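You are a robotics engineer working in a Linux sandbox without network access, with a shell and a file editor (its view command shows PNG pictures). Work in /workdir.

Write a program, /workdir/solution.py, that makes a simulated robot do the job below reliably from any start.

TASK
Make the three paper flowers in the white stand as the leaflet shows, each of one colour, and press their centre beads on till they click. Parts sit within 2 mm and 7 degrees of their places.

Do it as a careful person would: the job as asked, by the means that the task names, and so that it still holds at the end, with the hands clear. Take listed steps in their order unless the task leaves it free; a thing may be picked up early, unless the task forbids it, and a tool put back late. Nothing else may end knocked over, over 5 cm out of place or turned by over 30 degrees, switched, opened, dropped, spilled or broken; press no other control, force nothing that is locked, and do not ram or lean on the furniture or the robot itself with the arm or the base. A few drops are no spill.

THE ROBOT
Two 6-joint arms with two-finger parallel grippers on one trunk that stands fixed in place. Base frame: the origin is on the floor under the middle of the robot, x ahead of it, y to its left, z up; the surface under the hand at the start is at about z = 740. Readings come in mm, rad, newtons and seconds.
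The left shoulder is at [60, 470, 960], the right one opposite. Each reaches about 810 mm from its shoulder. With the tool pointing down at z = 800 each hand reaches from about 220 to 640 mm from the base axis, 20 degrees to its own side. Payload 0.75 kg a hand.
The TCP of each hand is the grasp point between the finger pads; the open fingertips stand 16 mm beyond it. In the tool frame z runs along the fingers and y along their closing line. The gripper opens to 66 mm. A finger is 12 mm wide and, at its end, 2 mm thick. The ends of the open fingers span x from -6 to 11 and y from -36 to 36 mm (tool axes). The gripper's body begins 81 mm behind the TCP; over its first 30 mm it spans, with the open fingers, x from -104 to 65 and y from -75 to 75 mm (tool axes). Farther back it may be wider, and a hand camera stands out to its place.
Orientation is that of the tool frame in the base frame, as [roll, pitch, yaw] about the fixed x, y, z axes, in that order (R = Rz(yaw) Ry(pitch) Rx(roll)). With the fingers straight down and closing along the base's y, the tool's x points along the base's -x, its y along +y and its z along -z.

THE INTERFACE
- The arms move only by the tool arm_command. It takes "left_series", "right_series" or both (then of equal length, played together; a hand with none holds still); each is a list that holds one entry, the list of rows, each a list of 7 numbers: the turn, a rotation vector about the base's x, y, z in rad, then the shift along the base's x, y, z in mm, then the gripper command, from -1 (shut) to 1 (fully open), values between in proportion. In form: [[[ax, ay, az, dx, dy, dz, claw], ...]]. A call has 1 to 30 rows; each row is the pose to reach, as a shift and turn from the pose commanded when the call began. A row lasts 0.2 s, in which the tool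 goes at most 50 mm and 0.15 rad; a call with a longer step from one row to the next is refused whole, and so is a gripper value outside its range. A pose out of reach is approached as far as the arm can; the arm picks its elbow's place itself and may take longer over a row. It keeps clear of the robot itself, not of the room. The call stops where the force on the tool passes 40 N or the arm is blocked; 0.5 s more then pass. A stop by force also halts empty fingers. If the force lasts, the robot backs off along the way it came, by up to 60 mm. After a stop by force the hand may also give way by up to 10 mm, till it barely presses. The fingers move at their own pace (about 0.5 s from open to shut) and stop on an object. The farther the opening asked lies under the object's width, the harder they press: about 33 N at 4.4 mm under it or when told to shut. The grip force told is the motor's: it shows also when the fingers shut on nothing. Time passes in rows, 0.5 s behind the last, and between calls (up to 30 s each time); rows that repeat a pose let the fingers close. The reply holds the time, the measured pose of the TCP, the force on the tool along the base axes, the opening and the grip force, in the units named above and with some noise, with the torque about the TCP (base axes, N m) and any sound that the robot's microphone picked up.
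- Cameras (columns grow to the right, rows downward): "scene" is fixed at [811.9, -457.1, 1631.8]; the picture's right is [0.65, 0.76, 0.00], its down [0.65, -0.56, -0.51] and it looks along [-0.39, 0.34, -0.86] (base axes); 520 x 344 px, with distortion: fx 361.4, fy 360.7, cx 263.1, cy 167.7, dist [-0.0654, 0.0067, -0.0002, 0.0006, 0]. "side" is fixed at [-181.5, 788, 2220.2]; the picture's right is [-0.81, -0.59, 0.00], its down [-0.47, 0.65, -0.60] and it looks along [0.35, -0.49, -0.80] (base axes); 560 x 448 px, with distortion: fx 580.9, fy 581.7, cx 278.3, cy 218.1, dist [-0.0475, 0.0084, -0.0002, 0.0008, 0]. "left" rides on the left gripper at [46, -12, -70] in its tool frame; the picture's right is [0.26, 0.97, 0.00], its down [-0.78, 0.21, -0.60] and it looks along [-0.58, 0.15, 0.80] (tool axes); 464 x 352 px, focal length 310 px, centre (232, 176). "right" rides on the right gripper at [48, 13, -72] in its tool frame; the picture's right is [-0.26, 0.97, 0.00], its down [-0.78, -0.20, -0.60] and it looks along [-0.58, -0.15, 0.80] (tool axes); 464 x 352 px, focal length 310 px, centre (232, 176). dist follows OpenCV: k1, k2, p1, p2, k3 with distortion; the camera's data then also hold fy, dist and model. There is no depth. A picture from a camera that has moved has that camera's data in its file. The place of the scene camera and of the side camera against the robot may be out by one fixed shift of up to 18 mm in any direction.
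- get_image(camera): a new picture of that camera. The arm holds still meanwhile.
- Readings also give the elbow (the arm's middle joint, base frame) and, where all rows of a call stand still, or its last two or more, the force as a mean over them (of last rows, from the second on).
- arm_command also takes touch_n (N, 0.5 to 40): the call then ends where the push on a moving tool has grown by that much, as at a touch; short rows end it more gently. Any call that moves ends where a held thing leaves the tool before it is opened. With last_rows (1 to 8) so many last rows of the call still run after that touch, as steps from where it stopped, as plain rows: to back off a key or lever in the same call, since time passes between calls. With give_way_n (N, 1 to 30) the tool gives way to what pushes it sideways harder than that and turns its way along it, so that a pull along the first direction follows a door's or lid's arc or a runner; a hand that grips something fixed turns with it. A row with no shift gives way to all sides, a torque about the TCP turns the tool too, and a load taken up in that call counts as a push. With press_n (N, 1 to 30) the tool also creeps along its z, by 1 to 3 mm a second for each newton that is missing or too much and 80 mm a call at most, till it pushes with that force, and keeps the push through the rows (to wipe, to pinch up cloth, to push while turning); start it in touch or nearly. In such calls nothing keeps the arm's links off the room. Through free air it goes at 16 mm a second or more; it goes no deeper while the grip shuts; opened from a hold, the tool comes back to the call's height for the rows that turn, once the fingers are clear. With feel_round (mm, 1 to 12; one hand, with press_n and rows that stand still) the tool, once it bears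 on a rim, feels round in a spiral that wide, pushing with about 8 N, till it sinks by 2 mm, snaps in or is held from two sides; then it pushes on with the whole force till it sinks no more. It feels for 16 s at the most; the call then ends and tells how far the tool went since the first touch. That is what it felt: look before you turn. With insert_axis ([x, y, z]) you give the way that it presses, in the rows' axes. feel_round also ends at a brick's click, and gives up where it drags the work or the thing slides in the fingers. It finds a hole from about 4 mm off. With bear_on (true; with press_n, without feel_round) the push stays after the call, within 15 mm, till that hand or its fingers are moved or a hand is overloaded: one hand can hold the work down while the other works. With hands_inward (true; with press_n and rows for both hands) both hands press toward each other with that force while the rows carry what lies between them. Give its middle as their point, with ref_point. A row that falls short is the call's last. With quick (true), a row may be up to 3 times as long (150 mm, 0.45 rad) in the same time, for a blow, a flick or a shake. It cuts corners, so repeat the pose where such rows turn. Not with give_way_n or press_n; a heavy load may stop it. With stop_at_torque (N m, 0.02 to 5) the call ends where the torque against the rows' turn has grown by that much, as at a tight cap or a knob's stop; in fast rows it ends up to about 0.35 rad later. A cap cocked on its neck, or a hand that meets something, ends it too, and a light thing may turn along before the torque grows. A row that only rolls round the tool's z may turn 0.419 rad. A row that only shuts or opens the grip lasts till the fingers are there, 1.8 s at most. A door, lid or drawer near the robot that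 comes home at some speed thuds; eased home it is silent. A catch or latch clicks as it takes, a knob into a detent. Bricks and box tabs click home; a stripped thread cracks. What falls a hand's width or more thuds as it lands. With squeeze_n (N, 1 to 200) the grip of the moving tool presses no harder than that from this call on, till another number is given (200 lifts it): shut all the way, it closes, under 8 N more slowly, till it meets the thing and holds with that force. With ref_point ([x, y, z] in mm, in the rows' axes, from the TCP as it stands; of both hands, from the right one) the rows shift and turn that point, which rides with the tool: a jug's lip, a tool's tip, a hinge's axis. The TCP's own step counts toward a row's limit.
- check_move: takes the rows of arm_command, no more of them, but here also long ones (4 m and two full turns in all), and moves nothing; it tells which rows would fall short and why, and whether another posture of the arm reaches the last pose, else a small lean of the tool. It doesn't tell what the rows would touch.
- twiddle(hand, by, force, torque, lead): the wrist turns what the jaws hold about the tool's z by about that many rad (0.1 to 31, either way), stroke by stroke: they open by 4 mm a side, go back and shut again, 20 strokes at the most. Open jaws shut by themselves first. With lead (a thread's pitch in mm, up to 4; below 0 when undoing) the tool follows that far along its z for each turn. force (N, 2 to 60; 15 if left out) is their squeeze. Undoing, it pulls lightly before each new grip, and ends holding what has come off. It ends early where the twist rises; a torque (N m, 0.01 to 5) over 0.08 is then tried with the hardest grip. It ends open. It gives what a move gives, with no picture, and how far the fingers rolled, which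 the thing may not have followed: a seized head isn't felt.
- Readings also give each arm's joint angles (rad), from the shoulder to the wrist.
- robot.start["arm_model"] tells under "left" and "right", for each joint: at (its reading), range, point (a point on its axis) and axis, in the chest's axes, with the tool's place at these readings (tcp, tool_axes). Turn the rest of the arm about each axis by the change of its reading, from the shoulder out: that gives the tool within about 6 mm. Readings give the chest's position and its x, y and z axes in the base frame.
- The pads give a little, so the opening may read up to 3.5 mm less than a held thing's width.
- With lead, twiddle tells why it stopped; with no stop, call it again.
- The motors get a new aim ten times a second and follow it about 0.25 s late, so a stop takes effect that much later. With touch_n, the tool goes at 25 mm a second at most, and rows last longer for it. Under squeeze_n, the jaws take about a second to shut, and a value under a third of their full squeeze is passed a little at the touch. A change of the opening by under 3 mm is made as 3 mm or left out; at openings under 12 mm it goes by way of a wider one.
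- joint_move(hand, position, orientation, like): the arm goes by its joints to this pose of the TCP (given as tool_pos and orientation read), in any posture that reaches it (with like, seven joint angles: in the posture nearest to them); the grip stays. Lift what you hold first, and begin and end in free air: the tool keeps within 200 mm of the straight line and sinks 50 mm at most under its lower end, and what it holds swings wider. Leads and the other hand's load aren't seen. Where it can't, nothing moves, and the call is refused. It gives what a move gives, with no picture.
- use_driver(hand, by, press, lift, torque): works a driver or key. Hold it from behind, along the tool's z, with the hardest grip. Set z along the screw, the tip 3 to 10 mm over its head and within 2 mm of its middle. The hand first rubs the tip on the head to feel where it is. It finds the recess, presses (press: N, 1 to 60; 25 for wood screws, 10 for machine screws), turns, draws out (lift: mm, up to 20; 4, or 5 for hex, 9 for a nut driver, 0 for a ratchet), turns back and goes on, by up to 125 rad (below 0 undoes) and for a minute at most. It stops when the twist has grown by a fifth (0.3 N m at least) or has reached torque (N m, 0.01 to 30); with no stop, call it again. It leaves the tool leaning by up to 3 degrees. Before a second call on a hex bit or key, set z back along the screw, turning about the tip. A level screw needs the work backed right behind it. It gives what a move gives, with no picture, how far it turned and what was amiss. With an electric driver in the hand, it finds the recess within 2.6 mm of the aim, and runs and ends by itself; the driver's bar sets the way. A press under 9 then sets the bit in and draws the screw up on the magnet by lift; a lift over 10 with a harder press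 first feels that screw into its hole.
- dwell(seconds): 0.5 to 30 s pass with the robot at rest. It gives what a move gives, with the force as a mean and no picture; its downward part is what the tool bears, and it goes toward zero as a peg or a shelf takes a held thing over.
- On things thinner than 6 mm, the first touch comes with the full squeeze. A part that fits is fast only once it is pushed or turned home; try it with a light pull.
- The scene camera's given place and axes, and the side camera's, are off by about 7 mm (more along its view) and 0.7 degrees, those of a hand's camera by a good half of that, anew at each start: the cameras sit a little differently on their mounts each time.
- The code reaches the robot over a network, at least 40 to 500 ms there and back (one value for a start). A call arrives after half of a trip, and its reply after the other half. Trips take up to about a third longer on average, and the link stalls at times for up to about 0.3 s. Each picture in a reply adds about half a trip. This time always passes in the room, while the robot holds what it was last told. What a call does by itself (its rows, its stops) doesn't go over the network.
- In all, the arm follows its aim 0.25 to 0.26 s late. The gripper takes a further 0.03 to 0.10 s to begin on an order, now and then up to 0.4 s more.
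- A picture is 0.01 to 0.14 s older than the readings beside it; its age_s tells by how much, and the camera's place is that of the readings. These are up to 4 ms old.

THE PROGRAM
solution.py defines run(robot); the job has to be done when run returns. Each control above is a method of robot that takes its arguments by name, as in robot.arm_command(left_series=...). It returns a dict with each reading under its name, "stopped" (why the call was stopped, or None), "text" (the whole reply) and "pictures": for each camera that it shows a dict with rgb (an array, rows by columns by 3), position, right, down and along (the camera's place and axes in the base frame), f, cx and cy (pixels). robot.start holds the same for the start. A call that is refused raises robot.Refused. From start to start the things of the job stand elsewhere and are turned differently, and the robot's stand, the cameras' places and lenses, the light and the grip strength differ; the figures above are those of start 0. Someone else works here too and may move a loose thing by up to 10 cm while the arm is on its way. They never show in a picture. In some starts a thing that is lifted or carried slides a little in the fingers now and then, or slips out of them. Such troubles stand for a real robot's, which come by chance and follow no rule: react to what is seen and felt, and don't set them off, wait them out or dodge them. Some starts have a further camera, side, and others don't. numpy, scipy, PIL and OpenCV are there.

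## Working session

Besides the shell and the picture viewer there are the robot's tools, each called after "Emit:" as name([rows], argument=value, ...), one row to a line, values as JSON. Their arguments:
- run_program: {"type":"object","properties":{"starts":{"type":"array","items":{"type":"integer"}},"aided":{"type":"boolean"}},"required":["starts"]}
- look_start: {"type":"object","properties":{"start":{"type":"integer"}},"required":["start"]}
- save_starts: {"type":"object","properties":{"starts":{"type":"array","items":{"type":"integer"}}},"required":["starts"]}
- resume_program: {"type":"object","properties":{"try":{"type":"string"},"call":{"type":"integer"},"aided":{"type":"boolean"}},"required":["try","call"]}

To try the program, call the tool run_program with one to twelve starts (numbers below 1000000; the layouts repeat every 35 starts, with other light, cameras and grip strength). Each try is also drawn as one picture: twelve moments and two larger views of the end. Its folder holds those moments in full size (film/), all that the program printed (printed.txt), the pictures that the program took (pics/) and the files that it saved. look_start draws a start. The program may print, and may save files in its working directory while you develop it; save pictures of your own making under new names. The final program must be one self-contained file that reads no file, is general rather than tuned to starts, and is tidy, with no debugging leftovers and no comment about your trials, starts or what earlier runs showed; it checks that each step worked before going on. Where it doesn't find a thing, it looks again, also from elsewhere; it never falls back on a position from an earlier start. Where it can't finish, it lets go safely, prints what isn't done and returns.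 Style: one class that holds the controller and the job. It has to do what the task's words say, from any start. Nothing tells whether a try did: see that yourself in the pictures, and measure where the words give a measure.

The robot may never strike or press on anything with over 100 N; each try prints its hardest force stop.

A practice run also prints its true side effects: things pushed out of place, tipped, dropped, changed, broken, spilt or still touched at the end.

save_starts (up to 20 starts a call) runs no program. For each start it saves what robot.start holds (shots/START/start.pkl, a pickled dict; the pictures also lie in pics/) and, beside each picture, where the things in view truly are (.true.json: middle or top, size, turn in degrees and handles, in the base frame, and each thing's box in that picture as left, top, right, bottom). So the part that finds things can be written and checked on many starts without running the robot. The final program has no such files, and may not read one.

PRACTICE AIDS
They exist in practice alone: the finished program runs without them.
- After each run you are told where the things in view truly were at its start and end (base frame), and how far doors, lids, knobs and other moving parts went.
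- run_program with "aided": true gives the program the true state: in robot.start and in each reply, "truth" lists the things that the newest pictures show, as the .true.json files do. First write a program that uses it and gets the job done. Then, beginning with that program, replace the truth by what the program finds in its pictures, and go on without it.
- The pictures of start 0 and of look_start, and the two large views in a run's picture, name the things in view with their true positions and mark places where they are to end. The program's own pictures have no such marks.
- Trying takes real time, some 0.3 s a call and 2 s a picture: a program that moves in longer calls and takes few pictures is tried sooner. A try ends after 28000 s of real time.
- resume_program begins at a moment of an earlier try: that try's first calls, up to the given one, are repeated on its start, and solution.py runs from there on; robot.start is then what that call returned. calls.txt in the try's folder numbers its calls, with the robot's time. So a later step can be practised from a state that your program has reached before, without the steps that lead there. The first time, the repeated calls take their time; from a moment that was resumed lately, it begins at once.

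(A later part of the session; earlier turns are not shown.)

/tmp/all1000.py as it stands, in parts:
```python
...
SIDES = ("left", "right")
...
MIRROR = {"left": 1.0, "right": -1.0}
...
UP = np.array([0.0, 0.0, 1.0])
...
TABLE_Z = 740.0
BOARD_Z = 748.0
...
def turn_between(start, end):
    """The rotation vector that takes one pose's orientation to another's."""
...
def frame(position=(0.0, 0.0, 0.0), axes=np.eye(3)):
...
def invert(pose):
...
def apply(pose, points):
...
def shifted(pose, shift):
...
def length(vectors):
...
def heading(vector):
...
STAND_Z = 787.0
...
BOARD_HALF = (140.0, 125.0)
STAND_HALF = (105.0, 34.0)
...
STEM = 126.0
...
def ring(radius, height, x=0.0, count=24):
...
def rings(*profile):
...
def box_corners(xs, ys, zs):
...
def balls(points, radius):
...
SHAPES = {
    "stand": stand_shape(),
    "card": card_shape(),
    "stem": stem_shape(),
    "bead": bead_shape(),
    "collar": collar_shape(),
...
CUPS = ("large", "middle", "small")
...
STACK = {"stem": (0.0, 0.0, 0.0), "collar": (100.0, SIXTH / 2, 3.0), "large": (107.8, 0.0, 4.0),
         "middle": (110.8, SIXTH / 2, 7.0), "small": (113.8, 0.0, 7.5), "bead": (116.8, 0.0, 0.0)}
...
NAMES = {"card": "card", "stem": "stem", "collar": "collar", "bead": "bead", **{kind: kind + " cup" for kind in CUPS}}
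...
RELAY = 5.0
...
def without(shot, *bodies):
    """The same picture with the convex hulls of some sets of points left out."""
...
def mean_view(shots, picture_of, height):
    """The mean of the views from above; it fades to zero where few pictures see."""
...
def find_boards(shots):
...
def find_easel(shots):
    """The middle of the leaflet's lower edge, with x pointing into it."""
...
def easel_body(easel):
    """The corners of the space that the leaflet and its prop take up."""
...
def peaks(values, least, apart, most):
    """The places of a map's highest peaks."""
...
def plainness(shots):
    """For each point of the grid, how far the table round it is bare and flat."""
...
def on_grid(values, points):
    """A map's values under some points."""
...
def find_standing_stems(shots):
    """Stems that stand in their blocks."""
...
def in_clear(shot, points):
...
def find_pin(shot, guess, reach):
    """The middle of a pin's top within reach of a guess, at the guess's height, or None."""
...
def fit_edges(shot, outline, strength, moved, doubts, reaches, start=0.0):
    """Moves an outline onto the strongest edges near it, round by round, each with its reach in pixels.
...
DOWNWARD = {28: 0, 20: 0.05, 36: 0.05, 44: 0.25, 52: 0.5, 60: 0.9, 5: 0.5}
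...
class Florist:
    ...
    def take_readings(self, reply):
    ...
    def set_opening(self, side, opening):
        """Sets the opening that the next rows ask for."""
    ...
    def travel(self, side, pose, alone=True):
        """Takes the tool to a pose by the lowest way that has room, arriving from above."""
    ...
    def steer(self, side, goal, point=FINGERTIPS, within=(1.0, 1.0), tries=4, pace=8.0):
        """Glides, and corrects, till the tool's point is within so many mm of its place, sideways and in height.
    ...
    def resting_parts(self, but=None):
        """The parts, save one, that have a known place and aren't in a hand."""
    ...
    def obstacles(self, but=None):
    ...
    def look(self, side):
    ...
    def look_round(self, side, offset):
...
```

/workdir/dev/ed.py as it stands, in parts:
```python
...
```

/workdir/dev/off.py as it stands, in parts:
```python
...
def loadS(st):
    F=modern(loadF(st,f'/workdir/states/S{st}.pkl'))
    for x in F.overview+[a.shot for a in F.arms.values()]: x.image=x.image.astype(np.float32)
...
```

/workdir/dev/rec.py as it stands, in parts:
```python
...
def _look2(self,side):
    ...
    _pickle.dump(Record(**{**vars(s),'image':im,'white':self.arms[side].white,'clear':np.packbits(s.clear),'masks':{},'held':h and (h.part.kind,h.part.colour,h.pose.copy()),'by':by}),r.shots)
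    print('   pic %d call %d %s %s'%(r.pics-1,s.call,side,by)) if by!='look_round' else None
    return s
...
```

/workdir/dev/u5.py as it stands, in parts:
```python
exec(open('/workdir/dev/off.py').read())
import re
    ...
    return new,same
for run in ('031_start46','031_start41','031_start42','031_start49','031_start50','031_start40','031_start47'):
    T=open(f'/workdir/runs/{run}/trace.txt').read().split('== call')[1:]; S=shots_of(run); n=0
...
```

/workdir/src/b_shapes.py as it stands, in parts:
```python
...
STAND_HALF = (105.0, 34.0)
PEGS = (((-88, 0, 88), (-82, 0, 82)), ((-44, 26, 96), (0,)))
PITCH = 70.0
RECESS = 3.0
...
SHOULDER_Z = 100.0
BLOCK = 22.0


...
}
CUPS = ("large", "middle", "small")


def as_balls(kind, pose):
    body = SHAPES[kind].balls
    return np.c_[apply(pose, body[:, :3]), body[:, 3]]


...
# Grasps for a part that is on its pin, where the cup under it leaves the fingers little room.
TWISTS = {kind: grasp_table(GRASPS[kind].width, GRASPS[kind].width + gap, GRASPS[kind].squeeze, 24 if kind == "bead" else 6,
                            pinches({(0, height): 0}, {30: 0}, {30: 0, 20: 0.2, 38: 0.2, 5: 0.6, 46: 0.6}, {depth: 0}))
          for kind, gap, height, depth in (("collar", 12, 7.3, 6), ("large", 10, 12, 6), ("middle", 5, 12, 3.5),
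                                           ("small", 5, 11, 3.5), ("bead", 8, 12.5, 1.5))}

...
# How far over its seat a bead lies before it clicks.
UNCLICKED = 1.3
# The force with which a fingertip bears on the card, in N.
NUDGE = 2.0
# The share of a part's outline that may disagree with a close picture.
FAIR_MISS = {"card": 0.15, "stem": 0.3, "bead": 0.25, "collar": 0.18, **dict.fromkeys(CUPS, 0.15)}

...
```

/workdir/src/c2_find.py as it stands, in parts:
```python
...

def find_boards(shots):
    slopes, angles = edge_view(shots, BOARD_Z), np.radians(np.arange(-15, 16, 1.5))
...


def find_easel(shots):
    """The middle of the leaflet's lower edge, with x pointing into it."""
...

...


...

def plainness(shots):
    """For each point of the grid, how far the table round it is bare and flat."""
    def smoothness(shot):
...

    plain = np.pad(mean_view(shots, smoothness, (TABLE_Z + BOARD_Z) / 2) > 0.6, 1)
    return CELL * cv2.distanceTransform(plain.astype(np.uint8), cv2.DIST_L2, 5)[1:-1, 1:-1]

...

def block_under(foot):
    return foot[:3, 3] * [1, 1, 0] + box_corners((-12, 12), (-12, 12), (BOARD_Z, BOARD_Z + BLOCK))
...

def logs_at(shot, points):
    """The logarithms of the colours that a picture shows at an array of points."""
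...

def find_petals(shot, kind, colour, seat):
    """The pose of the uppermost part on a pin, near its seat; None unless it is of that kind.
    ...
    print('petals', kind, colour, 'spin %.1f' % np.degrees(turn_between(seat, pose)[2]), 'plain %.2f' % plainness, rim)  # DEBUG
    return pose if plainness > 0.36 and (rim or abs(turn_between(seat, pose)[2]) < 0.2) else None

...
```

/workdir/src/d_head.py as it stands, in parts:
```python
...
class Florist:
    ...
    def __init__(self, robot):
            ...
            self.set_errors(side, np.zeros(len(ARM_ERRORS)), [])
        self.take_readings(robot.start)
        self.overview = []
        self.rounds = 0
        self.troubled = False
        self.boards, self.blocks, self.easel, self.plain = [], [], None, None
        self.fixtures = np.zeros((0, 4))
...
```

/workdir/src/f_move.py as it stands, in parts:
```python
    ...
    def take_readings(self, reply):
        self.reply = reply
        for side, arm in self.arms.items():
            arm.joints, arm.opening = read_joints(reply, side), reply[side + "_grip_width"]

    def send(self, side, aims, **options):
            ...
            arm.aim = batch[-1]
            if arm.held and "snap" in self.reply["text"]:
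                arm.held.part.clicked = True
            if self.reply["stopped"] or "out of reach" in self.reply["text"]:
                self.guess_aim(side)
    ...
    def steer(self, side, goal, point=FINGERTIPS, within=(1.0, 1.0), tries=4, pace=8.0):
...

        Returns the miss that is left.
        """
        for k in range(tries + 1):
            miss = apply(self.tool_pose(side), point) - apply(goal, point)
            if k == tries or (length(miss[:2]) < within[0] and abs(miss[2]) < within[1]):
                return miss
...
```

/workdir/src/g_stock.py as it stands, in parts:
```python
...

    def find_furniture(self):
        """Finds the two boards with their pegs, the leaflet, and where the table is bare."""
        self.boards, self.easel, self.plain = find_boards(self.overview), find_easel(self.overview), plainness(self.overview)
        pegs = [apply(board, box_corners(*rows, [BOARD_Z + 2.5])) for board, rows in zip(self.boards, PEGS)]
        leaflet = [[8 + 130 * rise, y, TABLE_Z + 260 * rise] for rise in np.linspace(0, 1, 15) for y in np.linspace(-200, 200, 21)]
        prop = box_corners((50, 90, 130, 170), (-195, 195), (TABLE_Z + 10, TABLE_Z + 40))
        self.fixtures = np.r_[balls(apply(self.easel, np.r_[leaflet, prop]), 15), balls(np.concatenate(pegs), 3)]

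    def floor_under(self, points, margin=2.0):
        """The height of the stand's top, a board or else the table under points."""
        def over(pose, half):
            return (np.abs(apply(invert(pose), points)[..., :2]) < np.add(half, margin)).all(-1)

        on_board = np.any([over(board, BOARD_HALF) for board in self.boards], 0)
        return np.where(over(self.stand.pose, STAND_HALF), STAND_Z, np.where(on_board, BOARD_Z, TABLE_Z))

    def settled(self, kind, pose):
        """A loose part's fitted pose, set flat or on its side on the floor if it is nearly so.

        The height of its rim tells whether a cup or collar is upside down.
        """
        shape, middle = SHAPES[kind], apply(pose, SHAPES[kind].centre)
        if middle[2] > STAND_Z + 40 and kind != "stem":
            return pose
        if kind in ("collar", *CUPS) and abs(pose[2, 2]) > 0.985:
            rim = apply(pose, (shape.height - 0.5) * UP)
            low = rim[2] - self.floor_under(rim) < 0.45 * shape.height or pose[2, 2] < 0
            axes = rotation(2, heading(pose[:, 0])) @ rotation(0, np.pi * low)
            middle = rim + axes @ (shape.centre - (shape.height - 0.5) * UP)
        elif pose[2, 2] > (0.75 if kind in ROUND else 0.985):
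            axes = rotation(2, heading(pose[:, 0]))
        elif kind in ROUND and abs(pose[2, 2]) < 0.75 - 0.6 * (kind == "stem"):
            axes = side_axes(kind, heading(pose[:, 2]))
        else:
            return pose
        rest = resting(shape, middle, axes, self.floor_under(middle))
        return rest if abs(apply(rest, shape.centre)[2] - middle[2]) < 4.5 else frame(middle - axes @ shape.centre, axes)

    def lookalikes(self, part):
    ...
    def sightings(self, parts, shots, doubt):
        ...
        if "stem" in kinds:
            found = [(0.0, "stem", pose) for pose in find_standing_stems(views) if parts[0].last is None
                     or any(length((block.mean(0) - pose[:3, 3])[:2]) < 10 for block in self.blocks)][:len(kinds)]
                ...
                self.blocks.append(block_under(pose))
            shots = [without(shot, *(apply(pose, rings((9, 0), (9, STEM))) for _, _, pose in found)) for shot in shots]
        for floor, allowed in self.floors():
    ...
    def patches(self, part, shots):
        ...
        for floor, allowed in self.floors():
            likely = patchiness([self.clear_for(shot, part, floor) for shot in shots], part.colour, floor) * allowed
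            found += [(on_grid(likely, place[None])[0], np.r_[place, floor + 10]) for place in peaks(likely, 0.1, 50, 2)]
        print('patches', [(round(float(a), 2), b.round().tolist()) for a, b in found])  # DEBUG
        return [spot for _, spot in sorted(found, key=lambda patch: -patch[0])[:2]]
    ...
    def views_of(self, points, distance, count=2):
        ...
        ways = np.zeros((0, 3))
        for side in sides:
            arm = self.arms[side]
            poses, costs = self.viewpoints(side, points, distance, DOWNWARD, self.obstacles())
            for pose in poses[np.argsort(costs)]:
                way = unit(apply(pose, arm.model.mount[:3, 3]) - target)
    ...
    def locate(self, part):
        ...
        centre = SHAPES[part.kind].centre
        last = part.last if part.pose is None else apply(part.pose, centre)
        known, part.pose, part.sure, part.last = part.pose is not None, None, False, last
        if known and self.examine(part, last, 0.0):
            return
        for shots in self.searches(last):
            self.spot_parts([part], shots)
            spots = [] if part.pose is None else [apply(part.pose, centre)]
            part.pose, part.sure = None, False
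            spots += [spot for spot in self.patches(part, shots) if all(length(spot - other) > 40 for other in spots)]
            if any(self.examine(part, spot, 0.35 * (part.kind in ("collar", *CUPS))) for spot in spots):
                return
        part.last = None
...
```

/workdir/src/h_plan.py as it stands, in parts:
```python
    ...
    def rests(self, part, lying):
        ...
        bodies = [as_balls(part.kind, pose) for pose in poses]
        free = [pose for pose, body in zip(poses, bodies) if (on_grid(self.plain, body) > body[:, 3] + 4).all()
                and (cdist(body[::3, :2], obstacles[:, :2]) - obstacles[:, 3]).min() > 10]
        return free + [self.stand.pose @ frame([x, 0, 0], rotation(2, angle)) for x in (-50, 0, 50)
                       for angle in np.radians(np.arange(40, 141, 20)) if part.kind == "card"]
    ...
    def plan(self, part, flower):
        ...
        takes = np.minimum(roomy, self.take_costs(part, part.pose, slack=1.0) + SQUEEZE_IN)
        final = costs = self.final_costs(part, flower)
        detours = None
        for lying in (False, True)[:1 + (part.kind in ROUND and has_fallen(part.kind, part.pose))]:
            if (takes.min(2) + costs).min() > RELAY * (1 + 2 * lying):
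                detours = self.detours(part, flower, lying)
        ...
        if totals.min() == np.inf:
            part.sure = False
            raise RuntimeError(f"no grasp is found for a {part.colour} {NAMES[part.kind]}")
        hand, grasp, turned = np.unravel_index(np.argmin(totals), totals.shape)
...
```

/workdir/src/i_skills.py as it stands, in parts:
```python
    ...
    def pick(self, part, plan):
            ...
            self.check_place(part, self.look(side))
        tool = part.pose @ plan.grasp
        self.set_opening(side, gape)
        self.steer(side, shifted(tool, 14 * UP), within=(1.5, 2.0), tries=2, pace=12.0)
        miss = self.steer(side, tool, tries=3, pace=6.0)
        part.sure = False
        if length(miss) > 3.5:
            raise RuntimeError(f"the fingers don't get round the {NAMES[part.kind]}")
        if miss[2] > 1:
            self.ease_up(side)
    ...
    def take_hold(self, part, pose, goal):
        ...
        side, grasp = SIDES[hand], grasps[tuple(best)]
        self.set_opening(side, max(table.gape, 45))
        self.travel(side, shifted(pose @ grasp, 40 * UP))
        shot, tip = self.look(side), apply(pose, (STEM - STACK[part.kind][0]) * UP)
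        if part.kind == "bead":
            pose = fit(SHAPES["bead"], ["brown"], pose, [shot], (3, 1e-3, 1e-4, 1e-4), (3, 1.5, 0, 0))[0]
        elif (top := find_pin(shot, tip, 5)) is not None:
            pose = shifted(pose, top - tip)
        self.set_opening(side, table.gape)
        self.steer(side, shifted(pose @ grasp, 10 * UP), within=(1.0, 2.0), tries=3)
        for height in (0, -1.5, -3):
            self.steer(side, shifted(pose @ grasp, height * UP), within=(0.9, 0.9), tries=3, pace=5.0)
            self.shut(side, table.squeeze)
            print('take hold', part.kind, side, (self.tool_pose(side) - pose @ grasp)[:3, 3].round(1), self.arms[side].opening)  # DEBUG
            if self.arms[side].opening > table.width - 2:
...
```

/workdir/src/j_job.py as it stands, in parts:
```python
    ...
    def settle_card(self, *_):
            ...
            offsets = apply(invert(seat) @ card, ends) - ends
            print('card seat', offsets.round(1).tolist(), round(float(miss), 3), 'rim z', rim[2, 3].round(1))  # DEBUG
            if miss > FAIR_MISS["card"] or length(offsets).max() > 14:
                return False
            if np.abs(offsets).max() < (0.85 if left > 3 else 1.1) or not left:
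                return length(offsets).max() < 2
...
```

View /workdir/view/a.png

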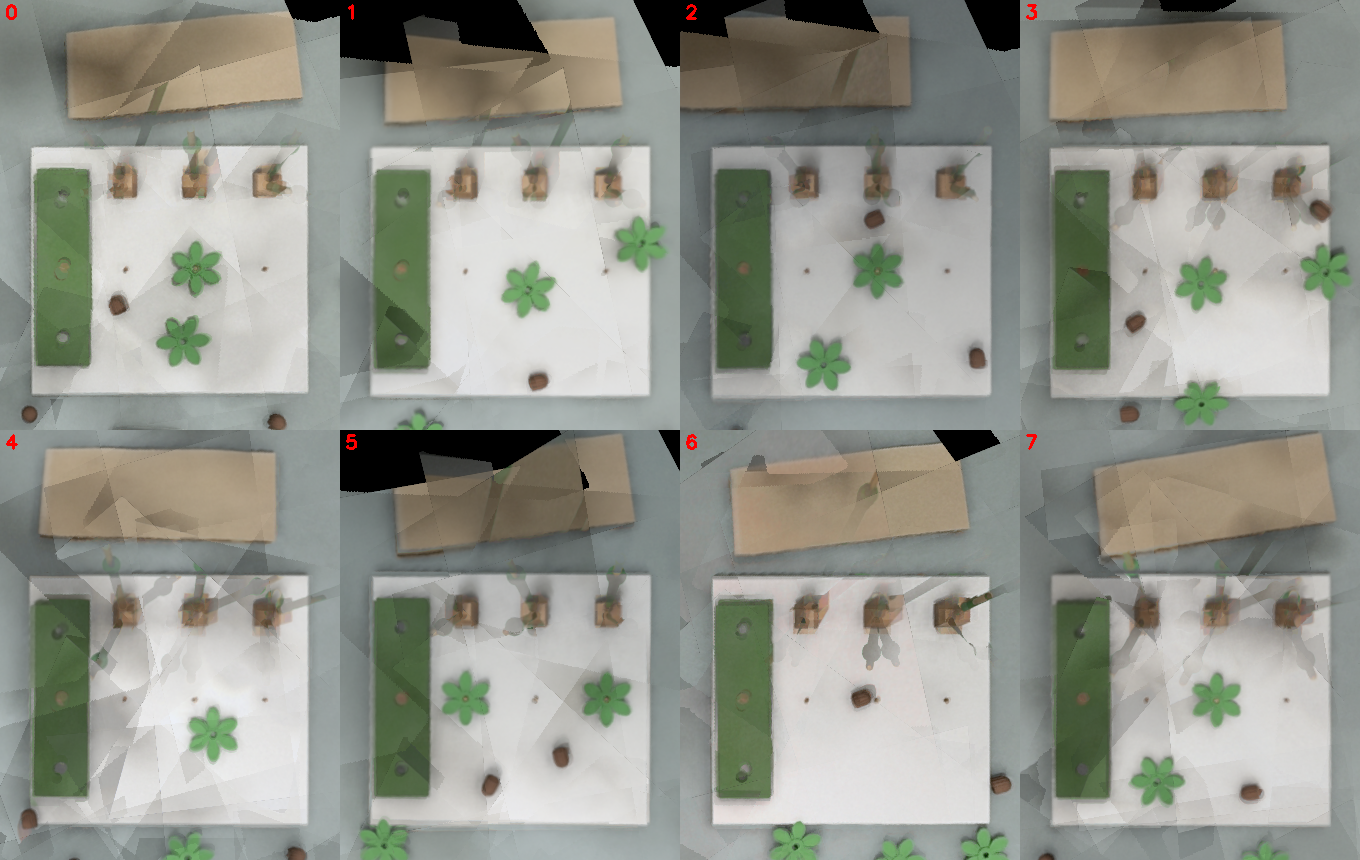

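```bash
cd /workdir; sed -n 432,479p src/c2_find.py; sed -n 14,33p src/c1_vision.py; cat > dev/u6.py <<'E'
exec(open('/workdir/dev/off.py').read())
out=[]
for run in ('031_start42','031_start40'):
    F=stateF(run); S=shots_of(run); T=shifted(F.boards[1],BOARD_Z*UP)
    sh=[S[i] for i in range(len(S)) if S.S[i].by=='look_round' and S.S[i].call>100 and S.S[i].side=='right'][:10]
    xs=np.arange(-170,170,1.); ys=np.arange(-160,160,1.); P=apply(T,np.dstack([*np.meshgrid(xs,ys),np.full((len(ys),len(xs)),8.)]))
    ims=[]
    for s in sh:
        px=project(s,P).astype(np.float32); im=cv2.remap(bgr(s).astype(np.float32),px[...,0],px[...,1],cv2.INTER_LINEAR); im[~(sample(s.clear,px)>0)]=np.nan; ims.append(im)
    out.append(np.nan_to_num(np.nanmedian(ims,0)).astype(np.uint8))
    def find_board(shots,old):
        slopes=edge_view(shots,BOARD_Z); a=heading(old[:,0])
        return best_match(slopes,outline_pattern(*BOARD_HALF),190,a+np.radians(np.arange(-45,46,3)),length(GRID-old[:2,3])<130)
    s,p=find_board(sh,F.boards[1]); print(run,s,_p(p),_p(F.boards[1]))
feet=[]
for st in range(35):
    if not os.path.exists(f'/workdir/states/S{st}.pkl'): continue
    F=loadS(st)
    feet.append(sorted(apply(invert(F.boards[1]),p.pose[:3,3])[:2].tolist() for p in F.parts[1:4]))
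    r=[]
    for side,old in zip(SIDES,F.boards):
        s,p=find_board([x for x in F.overview if x.side==side],old); r.append('%.2f %s'%(s,(p-old)[:2,3].round()))
    seen=blur(np.max([votes(F.overview,c,TABLE_Z) for c in ('wood','yellow','brown')],0),8)
    m=seen>0.6; ys=GRID[m]
    print(st,*r,'sheet',m.sum()*4,ys.min(0) if len(ys) else None,ys.max(0) if len(ys) else None,seen.max().round(2),apply(invert(F.boards[1]),F.parts[0].pose[:3,3]).round())
    if st in (0,5,9,14,22,30): out.append(cv2.resize(cv2.applyColorMap((seen*255).astype(np.uint8),cv2.COLORMAP_JET),(340,320)))
print(np.mean(feet,0),np.std(feet,0))
mont(out,'view/a.png',4,1,[str(i) for i in range(8)])
E
python3 dev/u6.py 2>&1 | grep -v -i "warn\|nanmedian"
```

```text
def fit_edges(shot, outline, strength, moved, doubts, reaches, start=0.0):
    """Moves an outline onto the strongest edges near it, round by round, each with its reach in pixels.

    outline(pose) gives points and their outward ways; strength(inner, outer) rates the edge between points;
    moved(x) gives the pose for some offsets, which are expected to stay within their doubts.
    Returns the pose, how well each point found its edge (0 to 1), and the offsets.
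    """
    x = np.zeros(len(doubts)) + start
    for reach in reaches:
        points, outward = outline(moved(x))
        slopes = project(shot, points + 0.5 * outward) - project(shot, points - 0.5 * outward)
        pixel = (outward / length(slopes)[:, None])[:, None]
        steps = np.arange(-reach, reach + 0.01, 0.1)
        lines = points[:, None] + steps[:, None] * pixel
        strengths = strength(lines - 1.3 * pixel, lines + 1.3 * pixel)
        best = np.argmax(strengths * (1 - 0.3 * (steps / reach) ** 2), 1)
        crests = np.maximum(strengths - 0.7 * strengths[np.arange(len(best)), best][:, None], 0) * (np.abs(steps - steps[best, None]) < 2)
        edges = project(shot, points) + unit(slopes) * ((crests @ steps) / (crests.sum(1) + 1e-9))[:, None]
        weights = np.clip(strengths.max(1) / 0.25 - 0.3, 0, 1)

        def gaps(x):
            return ((project(shot, outline(moved(x))[0]) - edges) * unit(slopes)).sum(1)

        def misfits(x):
            return np.r_[gaps(x) * weights / max(0.4, reach / 6), x / doubts]

        x = least_squares(misfits, x, loss="cauchy", x_scale=doubts, ftol=1e-3).x
    return moved(x), weights * np.exp(-(gaps(x) / 0.9) ** 2), x


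def find_rim(shot, guess):
    """The stand's pose, from above and near a guess, by the outer edge of its white rim; or None."""
    points = np.r_[box_corners(np.linspace(-96, 96, 33), (-34, 34), [0]), box_corners((-105, 105), np.linspace(-26, 26, 12), [0])]
    outward = np.sign(points) * (np.abs(points) > (100, 30, 0))

    def strength(inner, outer):
        way = unit(outer - inner)
        rim = np.minimum(logs_at(shot, inner).mean(-1), logs_at(shot, inner - 2.5 * way).mean(-1) + 0.1)
        return 1.5 * (rim - logs_at(shot, outer).mean(-1)) * in_clear(shot, outer + way) * in_clear(shot, inner - 3 * way)

    pose, found, _ = fit_edges(shot, lambda pose: (apply(pose, points), outward @ pose[:3, :3].T), strength,
                               lambda x: shifted(guess, x[:3]) @ frame(axes=rotation(2, x[3])), (9, 9, 4, 0.1), (16, 8, 3, 2))
    sides = found[:66].reshape(-1, 2).sum(0)
    print('rim', sides.round(1), found[66:].sum().round(1))  # DEBUG
    return pose if sides.min() > 5 and found[66:].sum() > 3 else None


# Bands of a stem's outline as seen from above it: heights, radius, and angles from its right side toward the eye.
def white_of(pictures):
    """The colour of the brightest neutral things in some pictures, where they aren't overexposed."""
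    pixels = np.concatenate([cv2.blur(rgb.astype(np.float32), (5, 5))[~grow(rgb.max(2) > 250, 3)] for rgb in pictures])
    floor = pixels.min(1)
    return np.median(pixels[floor >= np.percentile(floor, 95)], 0)


def colour_mask(shot, colour):
    """Pixels of one hue, whatever their brightness."""
    if colour not in shot.masks:
        smooth = blur(shot.image, 0.8) + 0.015
        red, blue = np.log(smooth[..., 0] / smooth[..., 1]), np.log(smooth[..., 2] / smooth[..., 1])
        hue, least = np.radians(TINTS[colour][0]), TINTS[colour][1]
        strength = red * np.cos(hue) + blue * np.sin(hue)
        stray = np.abs(blue * np.cos(hue) - red * np.sin(hue))
        shot.masks[colour] = ((strength > least) & (stray < 0.04 + 0.24 * strength)
                              & (smooth.max(2) > 0.08) & shot.clear)
    return shot.masks[colour]


031_start42 0.7315701 [506.0, -300.0, 0.0] tilt 0.0 az 0 yaw 0.9 [496.0, -302.0, 0.0] tilt 0.0 az 0 yaw 0.3
031_start40 0.6584451 [438.0, -302.0, 0.0] tilt 0.0 az 0 yaw 0.0 [436.0, -302.0, 0.0] tilt 0.0 az 0 yaw 0.0
0 0.70 [0. 0.] 0.55 [0. 0.] sheet 18900 [ 386. -560.] [796.  84.] 0.91 [-108.   -1.  756.]
2 0.64 [0. 0.] 0.54 [0. 0.] sheet 3128 [ 492. -560.] [760. 302.] 0.78 [-108.   -0.  756.]
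3 0.71 [0. 0.] 0.53 [0. 0.] sheet 13596 [ 350. -546.] [820. 356.] 0.89 [-108.    0.  756.]
4 0.72 [0. 0.] 0.56 [0. 0.] sheet 16728 [ 392. -506.] [768. 362.] 0.93 [-108.   -2.  756.]
5 0.68 [0. 0.] 0.56 [0. 0.] sheet 17236 [ 332. -560.] [766. 300.] 0.88 [-108.   -0.  756.]
6 0.72 [0. 0.] 0.55 [0. 0.] sheet 16716 [ 336. -500.] [664. 340.] 0.93 [-107.   -0.  756.]
7 0.72 [0. 0.] 0.57 [0. 0.] sheet 15320 [ 330. -560.] [760. 354.] 0.91 [-107.    0.  756.]
8 0.73 [0. 0.] 0.56 [0. 0.] sheet 12788 [ 440. -560.] [766. 314.] 0.87 [-107.    0.  756.]
9 0.71 [0. 0.] 0.58 [0. 0.] sheet 17152 [ 390. -560.] [604. 354.] 0.89 [-109.   -1.  756.]
10 0.64 [0. 2.] 0.52 [0. 0.] sheet 17180 [ 278. -480.] [616. 446.] 0.95 [-109.    0.  756.]
11 0.72 [0. 0.] 0.50 [0. 0.] sheet 16800 [ 316. -500.] [640. 270.] 0.93 [-109.    1.  756.]
12 0.68 [ 0. -2.] 0.56 [0. 0.] sheet 3100 [ 458. -560.] [558. 300.] 0.78 [-108.   -0.  756.]
13 0.69 [0. 0.] 0.55 [0. 0.] sheet 4480 [ 410. -560.] [804. 120.] 0.79 [-108.   -0.  756.]
14 0.69 [0. 0.] 0.51 [0. 0.] sheet 15948 [ 322. -446.] [544. 450.] 0.93 [-109.   -2.  756.]
15 0.75 [0. 0.] 0.57 [0. 0.] sheet 15560 [ 358. -560.] [606. 350.] 0.92 [-107.   -1.  756.]
16 0.73 [0. 0.] 0.61 [0. 0.] sheet 15728 [ 340. -448.] [604. 462.] 0.93 [-108.   -0.  756.]
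17 0.66 [0. 0.] 0.52 [0. 0.] sheet 16644 [ 406. -440.] [668. 316.] 0.93 [-108.   -1.  756.]
18 0.70 [0. 0.] 0.61 [0. 0.] sheet 17056 [ 368. -452.] [598. 454.] 0.94 [-107.   -1.  756.]
19 0.50 [0. 0.] 0.51 [0. 0.] sheet 5536 [ 388. -560.] [568. 304.] 0.8 [-109.   -0.  756.]
22 0.68 [0. 0.] 0.55 [ 0. -2.] sheet 14308 [ 344. -560.] [736. 300.] 0.9 [-108.   -2.  756.]
23 0.69 [0. 0.] 0.50 [0. 0.] sheet 15976 [ 386. -494.] [600. 400.] 0.93 [-107.   -1.  756.]
24 0.66 [0. 0.] 0.52 [0. 0.] sheet 18304 [ 382. -560.] [770. 358.] 0.88 [-109.   -0.  756.]
25 0.74 [0. 0.] 0.54 [0. 0.] sheet 17420 [ 200. -560.] [664. 328.] 0.85 [-108.   -1.  756.]
26 0.70 [0. 0.] 0.56 [0. 0.] sheet 16416 [ 384. -458.] [630. 182.] 0.94 [-107.   -1.  756.]
27 0.70 [0. 0.] 0.55 [0. 0.] sheet 16852 [ 366. -560.] [708. 338.] 0.88 [-108.   -2.  756.]
28 0.53 [0. 0.] 0.58 [0. 0.] sheet 16712 [ 380. -494.] [730. 352.] 0.92 [-107.   -0.  756.]
29 0.66 [0. 0.] 0.47 [0. 0.] sheet 15232 [ 402. -560.] [790. 348.] 0.9 [-108.   -0.  756.]
30 0.72 [0. 0.] 0.54 [0. 0.] sheet 17460 [ 302. -560.] [768. 336.] 0.85 [-108.   -2.  756.]
31 0.62 [0. 0.] 0.49 [-2.  0.] sheet 15148 [ 386. -542.] [606. 352.] 0.86 [-108.   -2.  756.]
32 0.66 [0. 0.] 0.55 [0. 0.] sheet 2952 [ 390. -560.] [718. 316.] 0.79 [-108.   -1.  756.]
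33 0.73 [0. 0.] 0.58 [0. 0.] sheet 16556 [ 352. -452.] [568. 456.] 0.94 [-108.   -1.  756.]
34 0.63 [0. 0.] 0.50 [0. 0.] sheet 16964 [ 378. -462.] [598. 246.] 0.93 [-107.   -1.  756.]
[[-44.27 -85.56]
 [ 26.05 -85.17]
 [ 95.3  -85.47]] [[0.69 1.1 ]
 [1.26 1.23]
 [0.86 1.3 ]]
```

View /workdir/view/a.png

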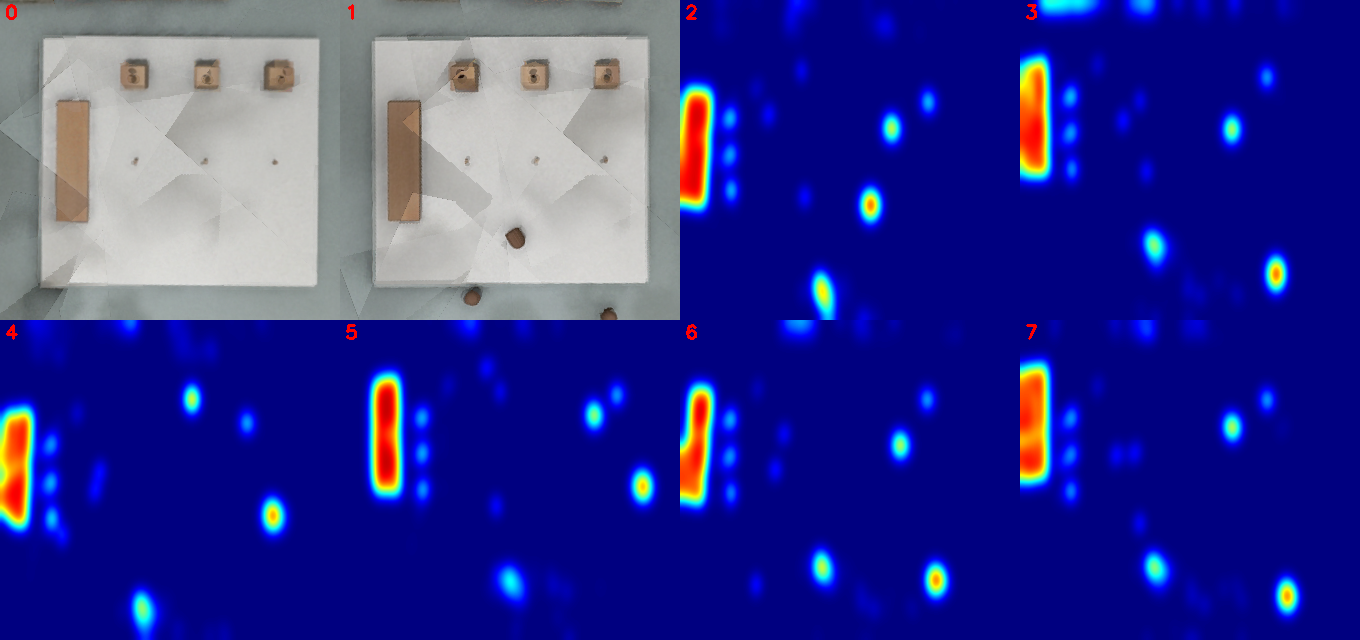

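```bash
cd /workdir; for r in runs/031_start* runs/030_start*; do echo $r $(grep "card seat" $r/trace.txt | sed 's/card seat//; s/, 0.0\]/]/g; s/, -0.0\]/]/g' | paste -sd';'); done 2>/dev/null | cut -c10-260; cat > dev/u6.py <<'E'
exec(open('/workdir/dev/off.py').read())
R=[]
for st in range(35):
    if not os.path.exists(f'/workdir/states/S{st}.pkl'): continue
    F=loadS(st); shots=[without(s,easel_body(F.easel)) for s in F.overview]
    shaft = np.mean([votes(shots, "green", BOARD_Z + height) for height in (35, 50, 65, 80, 92)], 0)
    seen = (blur(shaft, 0.7) - blur(shaft, 4)); P=peaks(seen,0.05,25,4)
    w=blur(votes(F.overview,'wood',TABLE_Z),8); m=GRID[w>0.5]
    R.append([float(on_grid(seen,p[None])[0]) for p in P]+[0]*(4-len(P))+[len(m)*4,m[:,1].max() if len(m) else 0])
print(np.array(R).T.round(2).tolist())
E
python3 dev/u6.py
```

```text
start40 [[-0.3, -0.2], [-0.3, -0.7]] 0.003 rim z 787.8
start41 [[0.3, -0.2], [0.3, -0.3]] 0.012 rim z 789.1
start42 [[2.5, 0.2], [2.5, 0.9]] 0.003 rim z 790.3; [[0.5, 0.3], [0.5, 0.6]] 0.009 rim z 790.0
start43 [[-0.2, 1.4], [-0.2, -0.2]] 0.004 rim z 789.4; [[-0.2, 1.1], [-0.2, -0.2]] 0.004 rim z 789.5; [[-0.2, -0.6], [-0.2, -0.0]] 0.015 rim z 789.4
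start44 [[-0.3, 0.1], [-0.3, 0.0]] 0.009 rim z 789.5
start45 [[-0.1, 0.3], [-0.1, -0.2]] 0.015 rim z 790.3
start46 [[0.2, 2.0], [0.2, -0.1]] 0.003 rim z 791.5; [[-0.4, 0.3], [-0.4, -0.1]] 0.012 rim z 791.5
start47 [[1.3, -0.8], [1.3, -1.1]] 0.006 rim z 790.0; [[1.2, -0.8], [1.2, -0.8]] 0.006 rim z 789.9; [[-0.3, -0.2], [-0.3, 0.2]] 0.114 rim z 759.1
start48 [[2.2, -0.3], [2.2, -0.3]] 0.004 rim z 789.4; [[0.3, -0.3], [0.3, -0.6]] 0.017 rim z 789.9
start49 [[0.1, -0.3], [0.1, -0.0]] 0.008 rim z 789.4
start50 [[0.5, -0.2], [0.5, -3.2]] 0.015 rim z 791.5; [[-0.2, 0.2], [-0.2, -0.9]] 0.014 rim z 791.7; [[-0.3, -0.1], [-0.3, -0.8]] 0.03 rim z 791.4
start51 [[1.4, 0.5], [1.4, -0.9]] 0.003 rim z 790.0; [[-0.4, 0.7], [-0.4, -0.8]] 0.006 rim z 789.5
start36 [[0.1, -0.3], [0.1, -0.2]] 0.003 rim z 788.6
start37 [[0.1, 0.2], [0.1, -0.6]] 0.02 rim z 792.0
start38 [[-0.5, -0.1], [-0.5, -0.3]] 0.012 rim z 790.7
start39 [[-0.1, -0.4], [-0.1, 0.1]] 0.008 rim z 790.6
[[0.61, 0.5, 0.57, 0.62, 0.54, 0.6, 0.61, 0.59, 0.57, 0.57, 0.59, 0.55, 0.58, 0.59, 0.6, 0.61, 0.61, 0.58, 0.57, 0.59, 0.62, 0.52, 0.6, 0.63, 0.61, 0.59, 0.53, 0.6, 0.59, 0.57, 0.58, 0.57], [0.57, 0.5, 0.56, 0.59, 0.54, 0.59, 0.57, 0.57, 0.57, 0.56, 0.57, 0.49, 0.58, 0.58, 0.58, 0.57, 0.54, 0.55, 0.5, 0.58, 0.61, 0.51, 0.59, 0.62, 0.6, 0.59, 0.5, 0.57, 0.58, 0.51, 0.57, 0.56], [0.51, 0.49, 0.56, 0.58, 0.53, 0.56, 0.56, 0.5, 0.56, 0.54, 0.54, 0.45, 0.51, 0.56, 0.55, 0.49, 0.54, 0.45, 0.5, 0.58, 0.6, 0.48, 0.54, 0.48, 0.54, 0.58, 0.44, 0.56, 0.53, 0.47, 0.52, 0.56], [0.21, 0.22, 0.26, 0.18, 0.18, 0.31, 0.24, 0.26, 0.2, 0.21, 0.24, 0.24, 0.23, 0.22, 0.19, 0.2, 0.22, 0.18, 0.24, 0.21, 0.23, 0.2, 0.38, 0.27, 0.19, 0.15, 0.26, 0.32, 0.23, 0.22, 0.24, 0.32], [20020.0, 2972.0, 15592.0, 18396.0, 18744.0, 18468.0, 17472.0, 14680.0, 19460.0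, 19496.0, 18716.0, 3464.0, 5440.0, 18108.0, 17088.0, 17820.0, 18700.0, 19292.0, 7180.0, 15880.0, 18344.0, 19704.0, 18336.0, 18248.0, 18036.0, 18844.0, 17212.0, 18800.0, 17856.0, 4228.0, 18720.0, 18860.0], [-460.0, -522.0, -458.0, -408.0, -472.0, -406.0, -472.0, -462.0, -460.0, -362.0, -412.0, -526.0, -524.0, -366.0, -460.0, -350.0, -354.0, -362.0, -520.0, -460.0, -414.0, -324.0, -462.0, -378.0, -472.0, -402.0, -462.0, -474.0, -448.0, -504.0, -350.0, -362.0]]
```

```bash
cd /workdir; cat > /tmp/e1.py <<'E'
exec(open('/workdir/dev/ed.py').read())
# ---- shapes
sub('b_shapes',("PEGS = (((-88, 0, 88), (-82, 0, 82)), ((-44, 26, 96), (0,)))\n",""),
("BLOCK = 22.0\n",""),
("""def as_balls(kind, pose):
    body = SHAPES[kind].balls
    return np.c_[apply(pose, body[:, :3]), body[:, 3]]
""","""# The corners of the blocks that the stems stand in, in the frame of the right board.
BLOCKS = [box_corners((x - 12, x + 12), (-97.5, -73.5), (BOARD_Z, BOARD_Z + 22)) for x in (-44, 26, 96)]
# As balls in their own frames: the left board's pegs; the right one's pegs, blocks and ledge; the leaflet and its prop.
FITTINGS = (balls(box_corners((-88, 0, 88), (-82, 0, 82), [BOARD_Z + 2.5]), 3),
            np.r_[balls(box_corners((-44, 26, 96), [0], [BOARD_Z + 2.5]), 3),
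                  balls(np.concatenate([(block + block.mean(0)) / 2 for block in BLOCKS]), 7),
                  balls(box_corners((-120, -108, -96), np.linspace(-56, 56, 15), [BOARD_Z + 4]), 4)],
            balls(np.r_[[[8 + 130 * rise, y, TABLE_Z + 260 * rise] for rise in np.linspace(0, 1, 15) for y in range(-200, 201, 20)],
                        box_corners((50, 90, 130, 170), (-195, 195), (TABLE_Z + 10, TABLE_Z + 40))], 15))


def moved_balls(pose, body):
    return np.c_[apply(pose, body[:, :3]), body[:, 3]]


def as_balls(kind, pose):
    return moved_balls(pose, SHAPES[kind].balls)


def lies_over(pose, half, points, margin=0.0):
    \"\"\"Whether points lie over a level rectangle with some half lengths.\"\"\"
    return (np.abs(apply(invert(pose), points)[..., :2]) < np.add(half, margin)).all(-1)
"""),
("""CUPS = ("large", "middle", "small")


#""","""CUPS = ("large", "middle", "small")
#"""),
("""GRASPS[kind].squeeze, 24 if kind == "bead" else 6,""","""GRASPS[kind].squeeze, 6,"""),
("""                                           ("small", 5, 11, 3.5), ("bead", 8, 12.5, 1.5))}""","""                                           ("small", 5, 11, 3.5))}"""),
("""UNCLICKED = 1.3
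""","""UNCLICKED = 1.3
# The opening with which the fingertips straddle a bead's dome, and how high over the bead's foot they meet it.
STRADDLE = 7.0
STRADDLE_Z = 17.6
"""),
("with which a fingertip bears on the card,","with which the fingertips bear on a thing to draw it along,"))
# ---- finding
between('c2_find','def find_boards(shots):','def find_easel','''def find_board(shots, allowed, angles):
    """A board's pose, with its middle in some cells of the grid and at one of some angles; None if it isn't seen."""
    score, pose = best_match(edge_view(shots, BOARD_Z), outline_pattern(*BOARD_HALF), 190, angles, allowed)
    return pose if score > 0.3 else None


''')
between('c2_find','def block_under','def logs_at','''def find_standing_stems(shots, blocks):
    """The places of stems that stand on the table; one that isn't in a block has to show more plainly."""
    shaft = np.mean([votes(shots, "green", BOARD_Z + height) for height in (35, 50, 65, 80, 92)], 0)
    seen = blur(shaft, 0.7) - blur(shaft, 4)
    in_block = np.any([length(GRID - block.mean(0)[:2]) < 10 for block in blocks], 0)
    return peaks(seen + 0.14 * in_block, 0.42, 25, 3)


''')
sub('c2_find',("""    pose, found, _ = fit_edges(shot, lambda pose: (apply(pose, points), outward""","""    pose, found, x = fit_edges(shot, lambda pose: (apply(pose, points), outward"""),
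("found[66:].sum() > 3 else None","found[66:].sum() > 3 and abs(x[2]) < 10 else None"),
("""def find_petals(shot, kind, colour, seat):""","""def has_colour(shot, kind, colour, pose):
    \"\"\"Whether a picture leaves no doubt that the petals of a cup or collar at a pose are of a colour.\"\"\"
    shape = SHAPES[kind]
    points = apply(pose, ring(0.62 * shape.radius, np.interp(0.62 * shape.radius, *shape.profile), count=6))
    pixels = project(shot, points[in_clear(shot, points) > 0])
    return sample(colour_mask(shot, colour), pixels).sum() >= sample(colour_mask(shot, "green"), pixels).sum()


def find_petals(shot, kind, colour, seat):"""),
("""    return pose if plainness > 0.36 and (rim or abs(turn_between(seat, pose)[2]) < 0.2) else None""",
"""    return pose if plainness > 0.36 and has_colour(shot, kind, colour, pose) and (rim or abs(turn_between(seat, pose)[2]) < 0.2) else None"""),
("Whether a picture leaves no doubt that the petals of a cup or collar at a pose are of a colour.","Whether a part's petals at a pose show their own colour at least as much as the green of a collar."))
# ---- head
sub('d_head',("self.boards, self.blocks, self.easel, self.plain = [], [], None, None","self.boards, self.blocks, self.easel, self.plain, self.cardboard = [], [], None, None, None"),
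("""        self.take_readings(robot.start)
""","""        self.clicks = 0
        self.take_readings(robot.start)
"""))
# ---- moving
sub('f_move',("""        self.reply = reply
""","""        self.reply = reply
        self.clicks += "snap" in reply.get("text", "")
"""),
("""            if arm.held and "snap" in self.reply["text"]:
                arm.held.part.clicked = True
""",""),
("""        Returns the miss that is left.
""","""        It doesn't push on where something is in the way. Returns the miss that is left.
"""),
("if k == tries or (length(miss[:2])","if k == tries or (k and length(miss) > 7) or (length(miss[:2])"))
# ---- stock
between('g_stock','    def find_furniture','    def settled','''    def find_furniture(self):
        """Finds the two boards, the leaflet, the sheet of brown cardboard, and where the table is bare."""
        boards = [find_board(self.overview, GRID[..., 1] * MIRROR[side] > 100, np.radians(np.arange(-15, 16, 1.5))) for side in SIDES]
        if any(board is None for board in boards):
            raise RuntimeError("a board isn't seen")
        self.boards, self.easel = boards, find_easel(self.overview)
        self.cardboard = grow(blur(votes(self.overview, "wood", TABLE_Z), 8) > 0.45, 5)
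        self.plain = plainness(self.overview, self.cardboard)
        self.furnish()

    def furnish(self):
        """Notes the leaflet, and what is fixed on the boards, as obstacles."""
        self.blocks = [apply(self.boards[1], block) for block in BLOCKS]
        self.fixtures = np.concatenate([moved_balls(pose, body) for pose, body in zip([*self.boards, self.easel], FITTINGS)])

    def track_board(self, spot):
        """Looks for the board that was under a spot; returns how it has moved, with all that lies on it, or None."""
        for k, (side, before) in enumerate(zip(SIDES, self.boards)):
            if lies_over(before, BOARD_HALF, spot):
                board = find_board(self.look_round(side, self.new_offset()), length(GRID - before[:2, 3]) < 140,
                                   heading(before[:, 0]) + np.radians(np.arange(-45, 46, 3)))
                print('board', _p(before), board is not None and _p(board))  # DEBUG
                if board is None or length(apply(board, FITTINGS[0][:, :3]) - apply(before, FITTINGS[0][:, :3])).max() < 6:
                    return None
                for part in self.resting_parts():
                    if not part.placed and lies_over(before, BOARD_HALF, part.pose[:3, 3]):
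                        part.pose = board @ invert(before) @ part.pose
                self.boards[k] = board
                self.furnish()
                return board @ invert(before)
        return None

    def floor_under(self, points, margin=2.0):
        """The height of the stand's top, a board or else the table under points."""
        on_board = np.any([lies_over(board, BOARD_HALF, points, margin) for board in self.boards], 0)
        return np.where(lies_over(self.stand.pose, STAND_HALF, points, margin), STAND_Z, np.where(on_board, BOARD_Z, TABLE_Z))

''')
sub('c2_find',("def plainness(shots):","def plainness(shots, taken):"),
("how far the table round it is bare and flat.","how far the table round it is bare, flat and not among some taken cells."),
("plain = np.pad(mean_view(shots, smoothness, (TABLE_Z + BOARD_Z) / 2) > 0.6, 1)","plain = np.pad((mean_view(shots, smoothness, (TABLE_Z + BOARD_Z) / 2) > 0.6) & ~taken, 1)"))
between('g_stock','''            found = [(0.0, "stem", pose) for pose in find_standing''','''            shots = [without(shot, *(apply(pose, rings((9, 0)''','''            found = [(0.0, "stem", frame([*place, min(self.floor_under(np.r_[place, 0]), BOARD_Z)]))
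                     for place in find_standing_stems(views, self.blocks)][:len(kinds)]
''')
sub('g_stock',("""part.colour, floor) * allowed
""","""part.colour, floor) * allowed
            likely[self.cardboard] *= 0.25
"""),
("""            if any(self.examine(part, spot, 0.35 * (part.kind in ("collar", *CUPS))) for spot in spots):
""","""            if any(self.examine(part, spot, 0.35 * (part.kind in ("collar", *CUPS) and not on_grid(self.cardboard, spot[None])[0]))
                   for spot in spots):
"""),
("""        last = part.last if part.pose is None else apply(part.pose, centre)
        known, part.pose, part.sure, part.last = part.pose is not None, None, False, last
        if known and self.examine(part, last, 0.0):
            return
""","""        last = part.last if part.pose is None else apply(part.pose, centre)
        before, part.pose, part.sure, part.last = part.pose, None, False, last
        if before is not None:
            there = self.examine(part, last, 0.0) and length(apply(part.pose, centre) - last) < 15
            move = None if there else self.track_board(last)
            if move is not None:
                part.pose, part.sure = move @ before, False
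            if part.pose is not None:
                return
"""),
("""taken one by one, by an empty hand if it gets there.\"\"\"""","""taken one by one, by an empty hand if it gets there.

        Where neither hand gets so close, they are taken from farther off.
        \"\"\""""),
("""        for side in sides:
            arm = self.arms[side]
            poses, costs = self.viewpoints(side, points, distance, DOWNWARD, self.obstacles())
""","""        for farther, side in product((1.0, 1.45, 2.1), sides):
            arm = self.arms[side]
            if len(ways) >= count:
                return
            poses, costs = self.viewpoints(side, points, farther * distance, DOWNWARD, self.obstacles())
"""))
# ---- planning
sub('h_plan',("""        free = [pose for pose, body in zip(poses, bodies) if (on_grid(self.plain, body) > body[:, 3] + 4).all()
""","""        free = [pose for pose, body in zip(poses, bodies) if (on_grid(self.plain, body) > body[:, 3] + 4).all()
                and self.floor_under(body[:, :3], 14).max() == self.floor_under(body[:, :3], -10).min()
"""),
("""        final = costs = self.final_costs(part, flower)
        detours = None
""","""        final = costs = self.final_costs(part, flower)
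        detours = None
"""),
("""            if (takes.min(2) + costs).min() > RELAY * (1 + 2 * lying):""","""            if takes.min() < np.inf and (takes.min(2) + costs).min() > RELAY * (1 + 2 * lying):"""),
("""            part.sure = False
            raise RuntimeError(f"no grasp""","""            part.sure, part.misses = False, part.misses + 2
            raise RuntimeError(f"no grasp"""))
# ---- skills
sub('i_skills',("""        tool = part.pose @ plan.grasp
        self.set_opening(side, gape)
        self.steer(side, shifted(tool, 14 * UP), within=(1.5, 2.0), tries=2, pace=12.0)
        miss = self.steer(side, tool, tries=3, pace=6.0)
        part.sure = False
        if length(miss) > 3.5:
            raise RuntimeError(f"the fingers don't get round the {NAMES[part.kind]}")
""","""        tool, part.sure = part.pose @ plan.grasp, False
        if opening > gape + 3:
            self.open_to(side, gape)
        self.set_opening(side, gape)
        near = length(self.steer(side, shifted(tool, 14 * UP), within=(1.5, 2.0), tries=2, pace=12.0)) < 7
        if not near or length(miss := self.steer(side, tool, tries=3, pace=6.0)) > 3.5:
            raise RuntimeError(f"the fingers don't get round the {NAMES[part.kind]}")
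"""),
("""        self.set_opening(side, max(table.gape, 45))
        self.travel(side, shifted(pose @ grasp, 40 * UP))
        shot, tip = self.look(side), apply(pose, (STEM - STACK[part.kind][0]) * UP)
        if part.kind == "bead":
            pose = fit(SHAPES["bead"], ["brown"], pose, [shot], (3, 1e-3, 1e-4, 1e-4), (3, 1.5, 0, 0))[0]
        elif (top := find_pin(shot, tip, 5)) is not None:
            pose = shifted(pose, top - tip)
        self.set_opening(side, table.gape)
""","""        self.set_opening(side, table.gape)
        self.travel(side, shifted(pose @ grasp, 40 * UP))
        tip = apply(pose, (STEM - STACK[part.kind][0]) * UP)
        if (top := find_pin(self.look(side), tip, 5)) is not None:
            pose = shifted(pose, top - tip)
"""))
sub('j_job',("""            if np.abs(offsets).max() < (0.85 if left > 3 else 1.1) or not left:""",
"""            if max(np.abs(offsets).max(), 0.85 * np.ptp(offsets[:, 1])) < (0.85 if left > 2 else 1.1) or not left:"""))
E
python3 /tmp/e1.py; sed -n 1,12p src/c1_vision.py; sed -n 193,222p src/c1_vision.py; grep -n "def joints_for" -A12 src/e_calib.py
```

```text
# ---------------------------------------------------------------- seeing

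def blur(image, sigma):
    return cv2.GaussianBlur(np.asarray(image, np.float32), (0, 0), sigma)


def grow(mask, pixels):
    """Widens a mask by so many pixels, or narrows it if that is below zero."""
    disc = cv2.getStructuringElement(cv2.MORPH_ELLIPSE, (2 * abs(pixels) + 1,) * 2)
    return (cv2.dilate if pixels > 0 else cv2.erode)(mask.astype(np.uint8), disc) > 0

def sample(image, pixels, outside=0):
    """The image's values at the pixels."""
    columns, rows = np.moveaxis(np.round(np.clip(pixels, -9, 9999)).astype(int), -1, 0)
    inside = (columns >= 0) & (columns < image.shape[1]) & (rows >= 0) & (rows < image.shape[0])
    values = image[np.where(inside, rows, 0), np.where(inside, columns, 0)]
    values[~inside] = outside
    return values


def shown(shot, shape, pose):
    """The share of a shape that is in the picture and not behind a finger."""
    return sample(shot.clear, project(shot, apply(pose, shape.points))).mean()


def without(shot, *bodies):
    """The same picture with the convex hulls of some sets of points left out."""
    hidden = np.zeros(shot.clear.shape, np.uint8)
    for points in bodies:
        if apply(invert(shot.pose), points)[:, 2].max() > 5:
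            cv2.fillConvexPoly(hidden, cv2.convexHull(np.round(project(shot, points)).astype(np.int32)), 1)
    clear = shot.clear & (hidden == 0)
    return Record(**{**vars(shot), "clear": clear, "masks": {name: mask & clear for name, mask in shot.masks.items()}})


def without_moss(shot, card):
    """The same picture, in which the yellower green of the card, given by its corners, doesn't count as green."""
    smooth, green, beside = blur(shot.image, 1.2) + 0.015, colour_mask(shot, "green"), without(shot, card).clear
    hue = np.degrees(heading(np.log(smooth[..., ::2] / smooth[..., 1:2])))
    moss = np.percentile(np.r_[hue[green & ~beside], [-118] * 50], 60)
    return Record(**{**vars(shot), "masks": {"green": green & (beside | (hue < moss - 5.5))}})
18:    def joints_for(self, side, pose):
19-        """The joint readings at which the tool truly has this pose."""
20-        model = self.arms[side].model
21-        return inverse(side, invert(model.base) @ pose, model.links) - model.offsets
22-
23-    def set_errors(self, side, errors, shots):
24-        arm = self.arms[side]
25-        arm.errors = errors
26-        arm.model = self.arm_parts(side)
27-        for shot in shots:
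28-            if shot.side == side:
29-                shot.tool = self.tool_pose(side, shot.joints)
30-                shot.pose = shot.tool @ arm.model.mount
```

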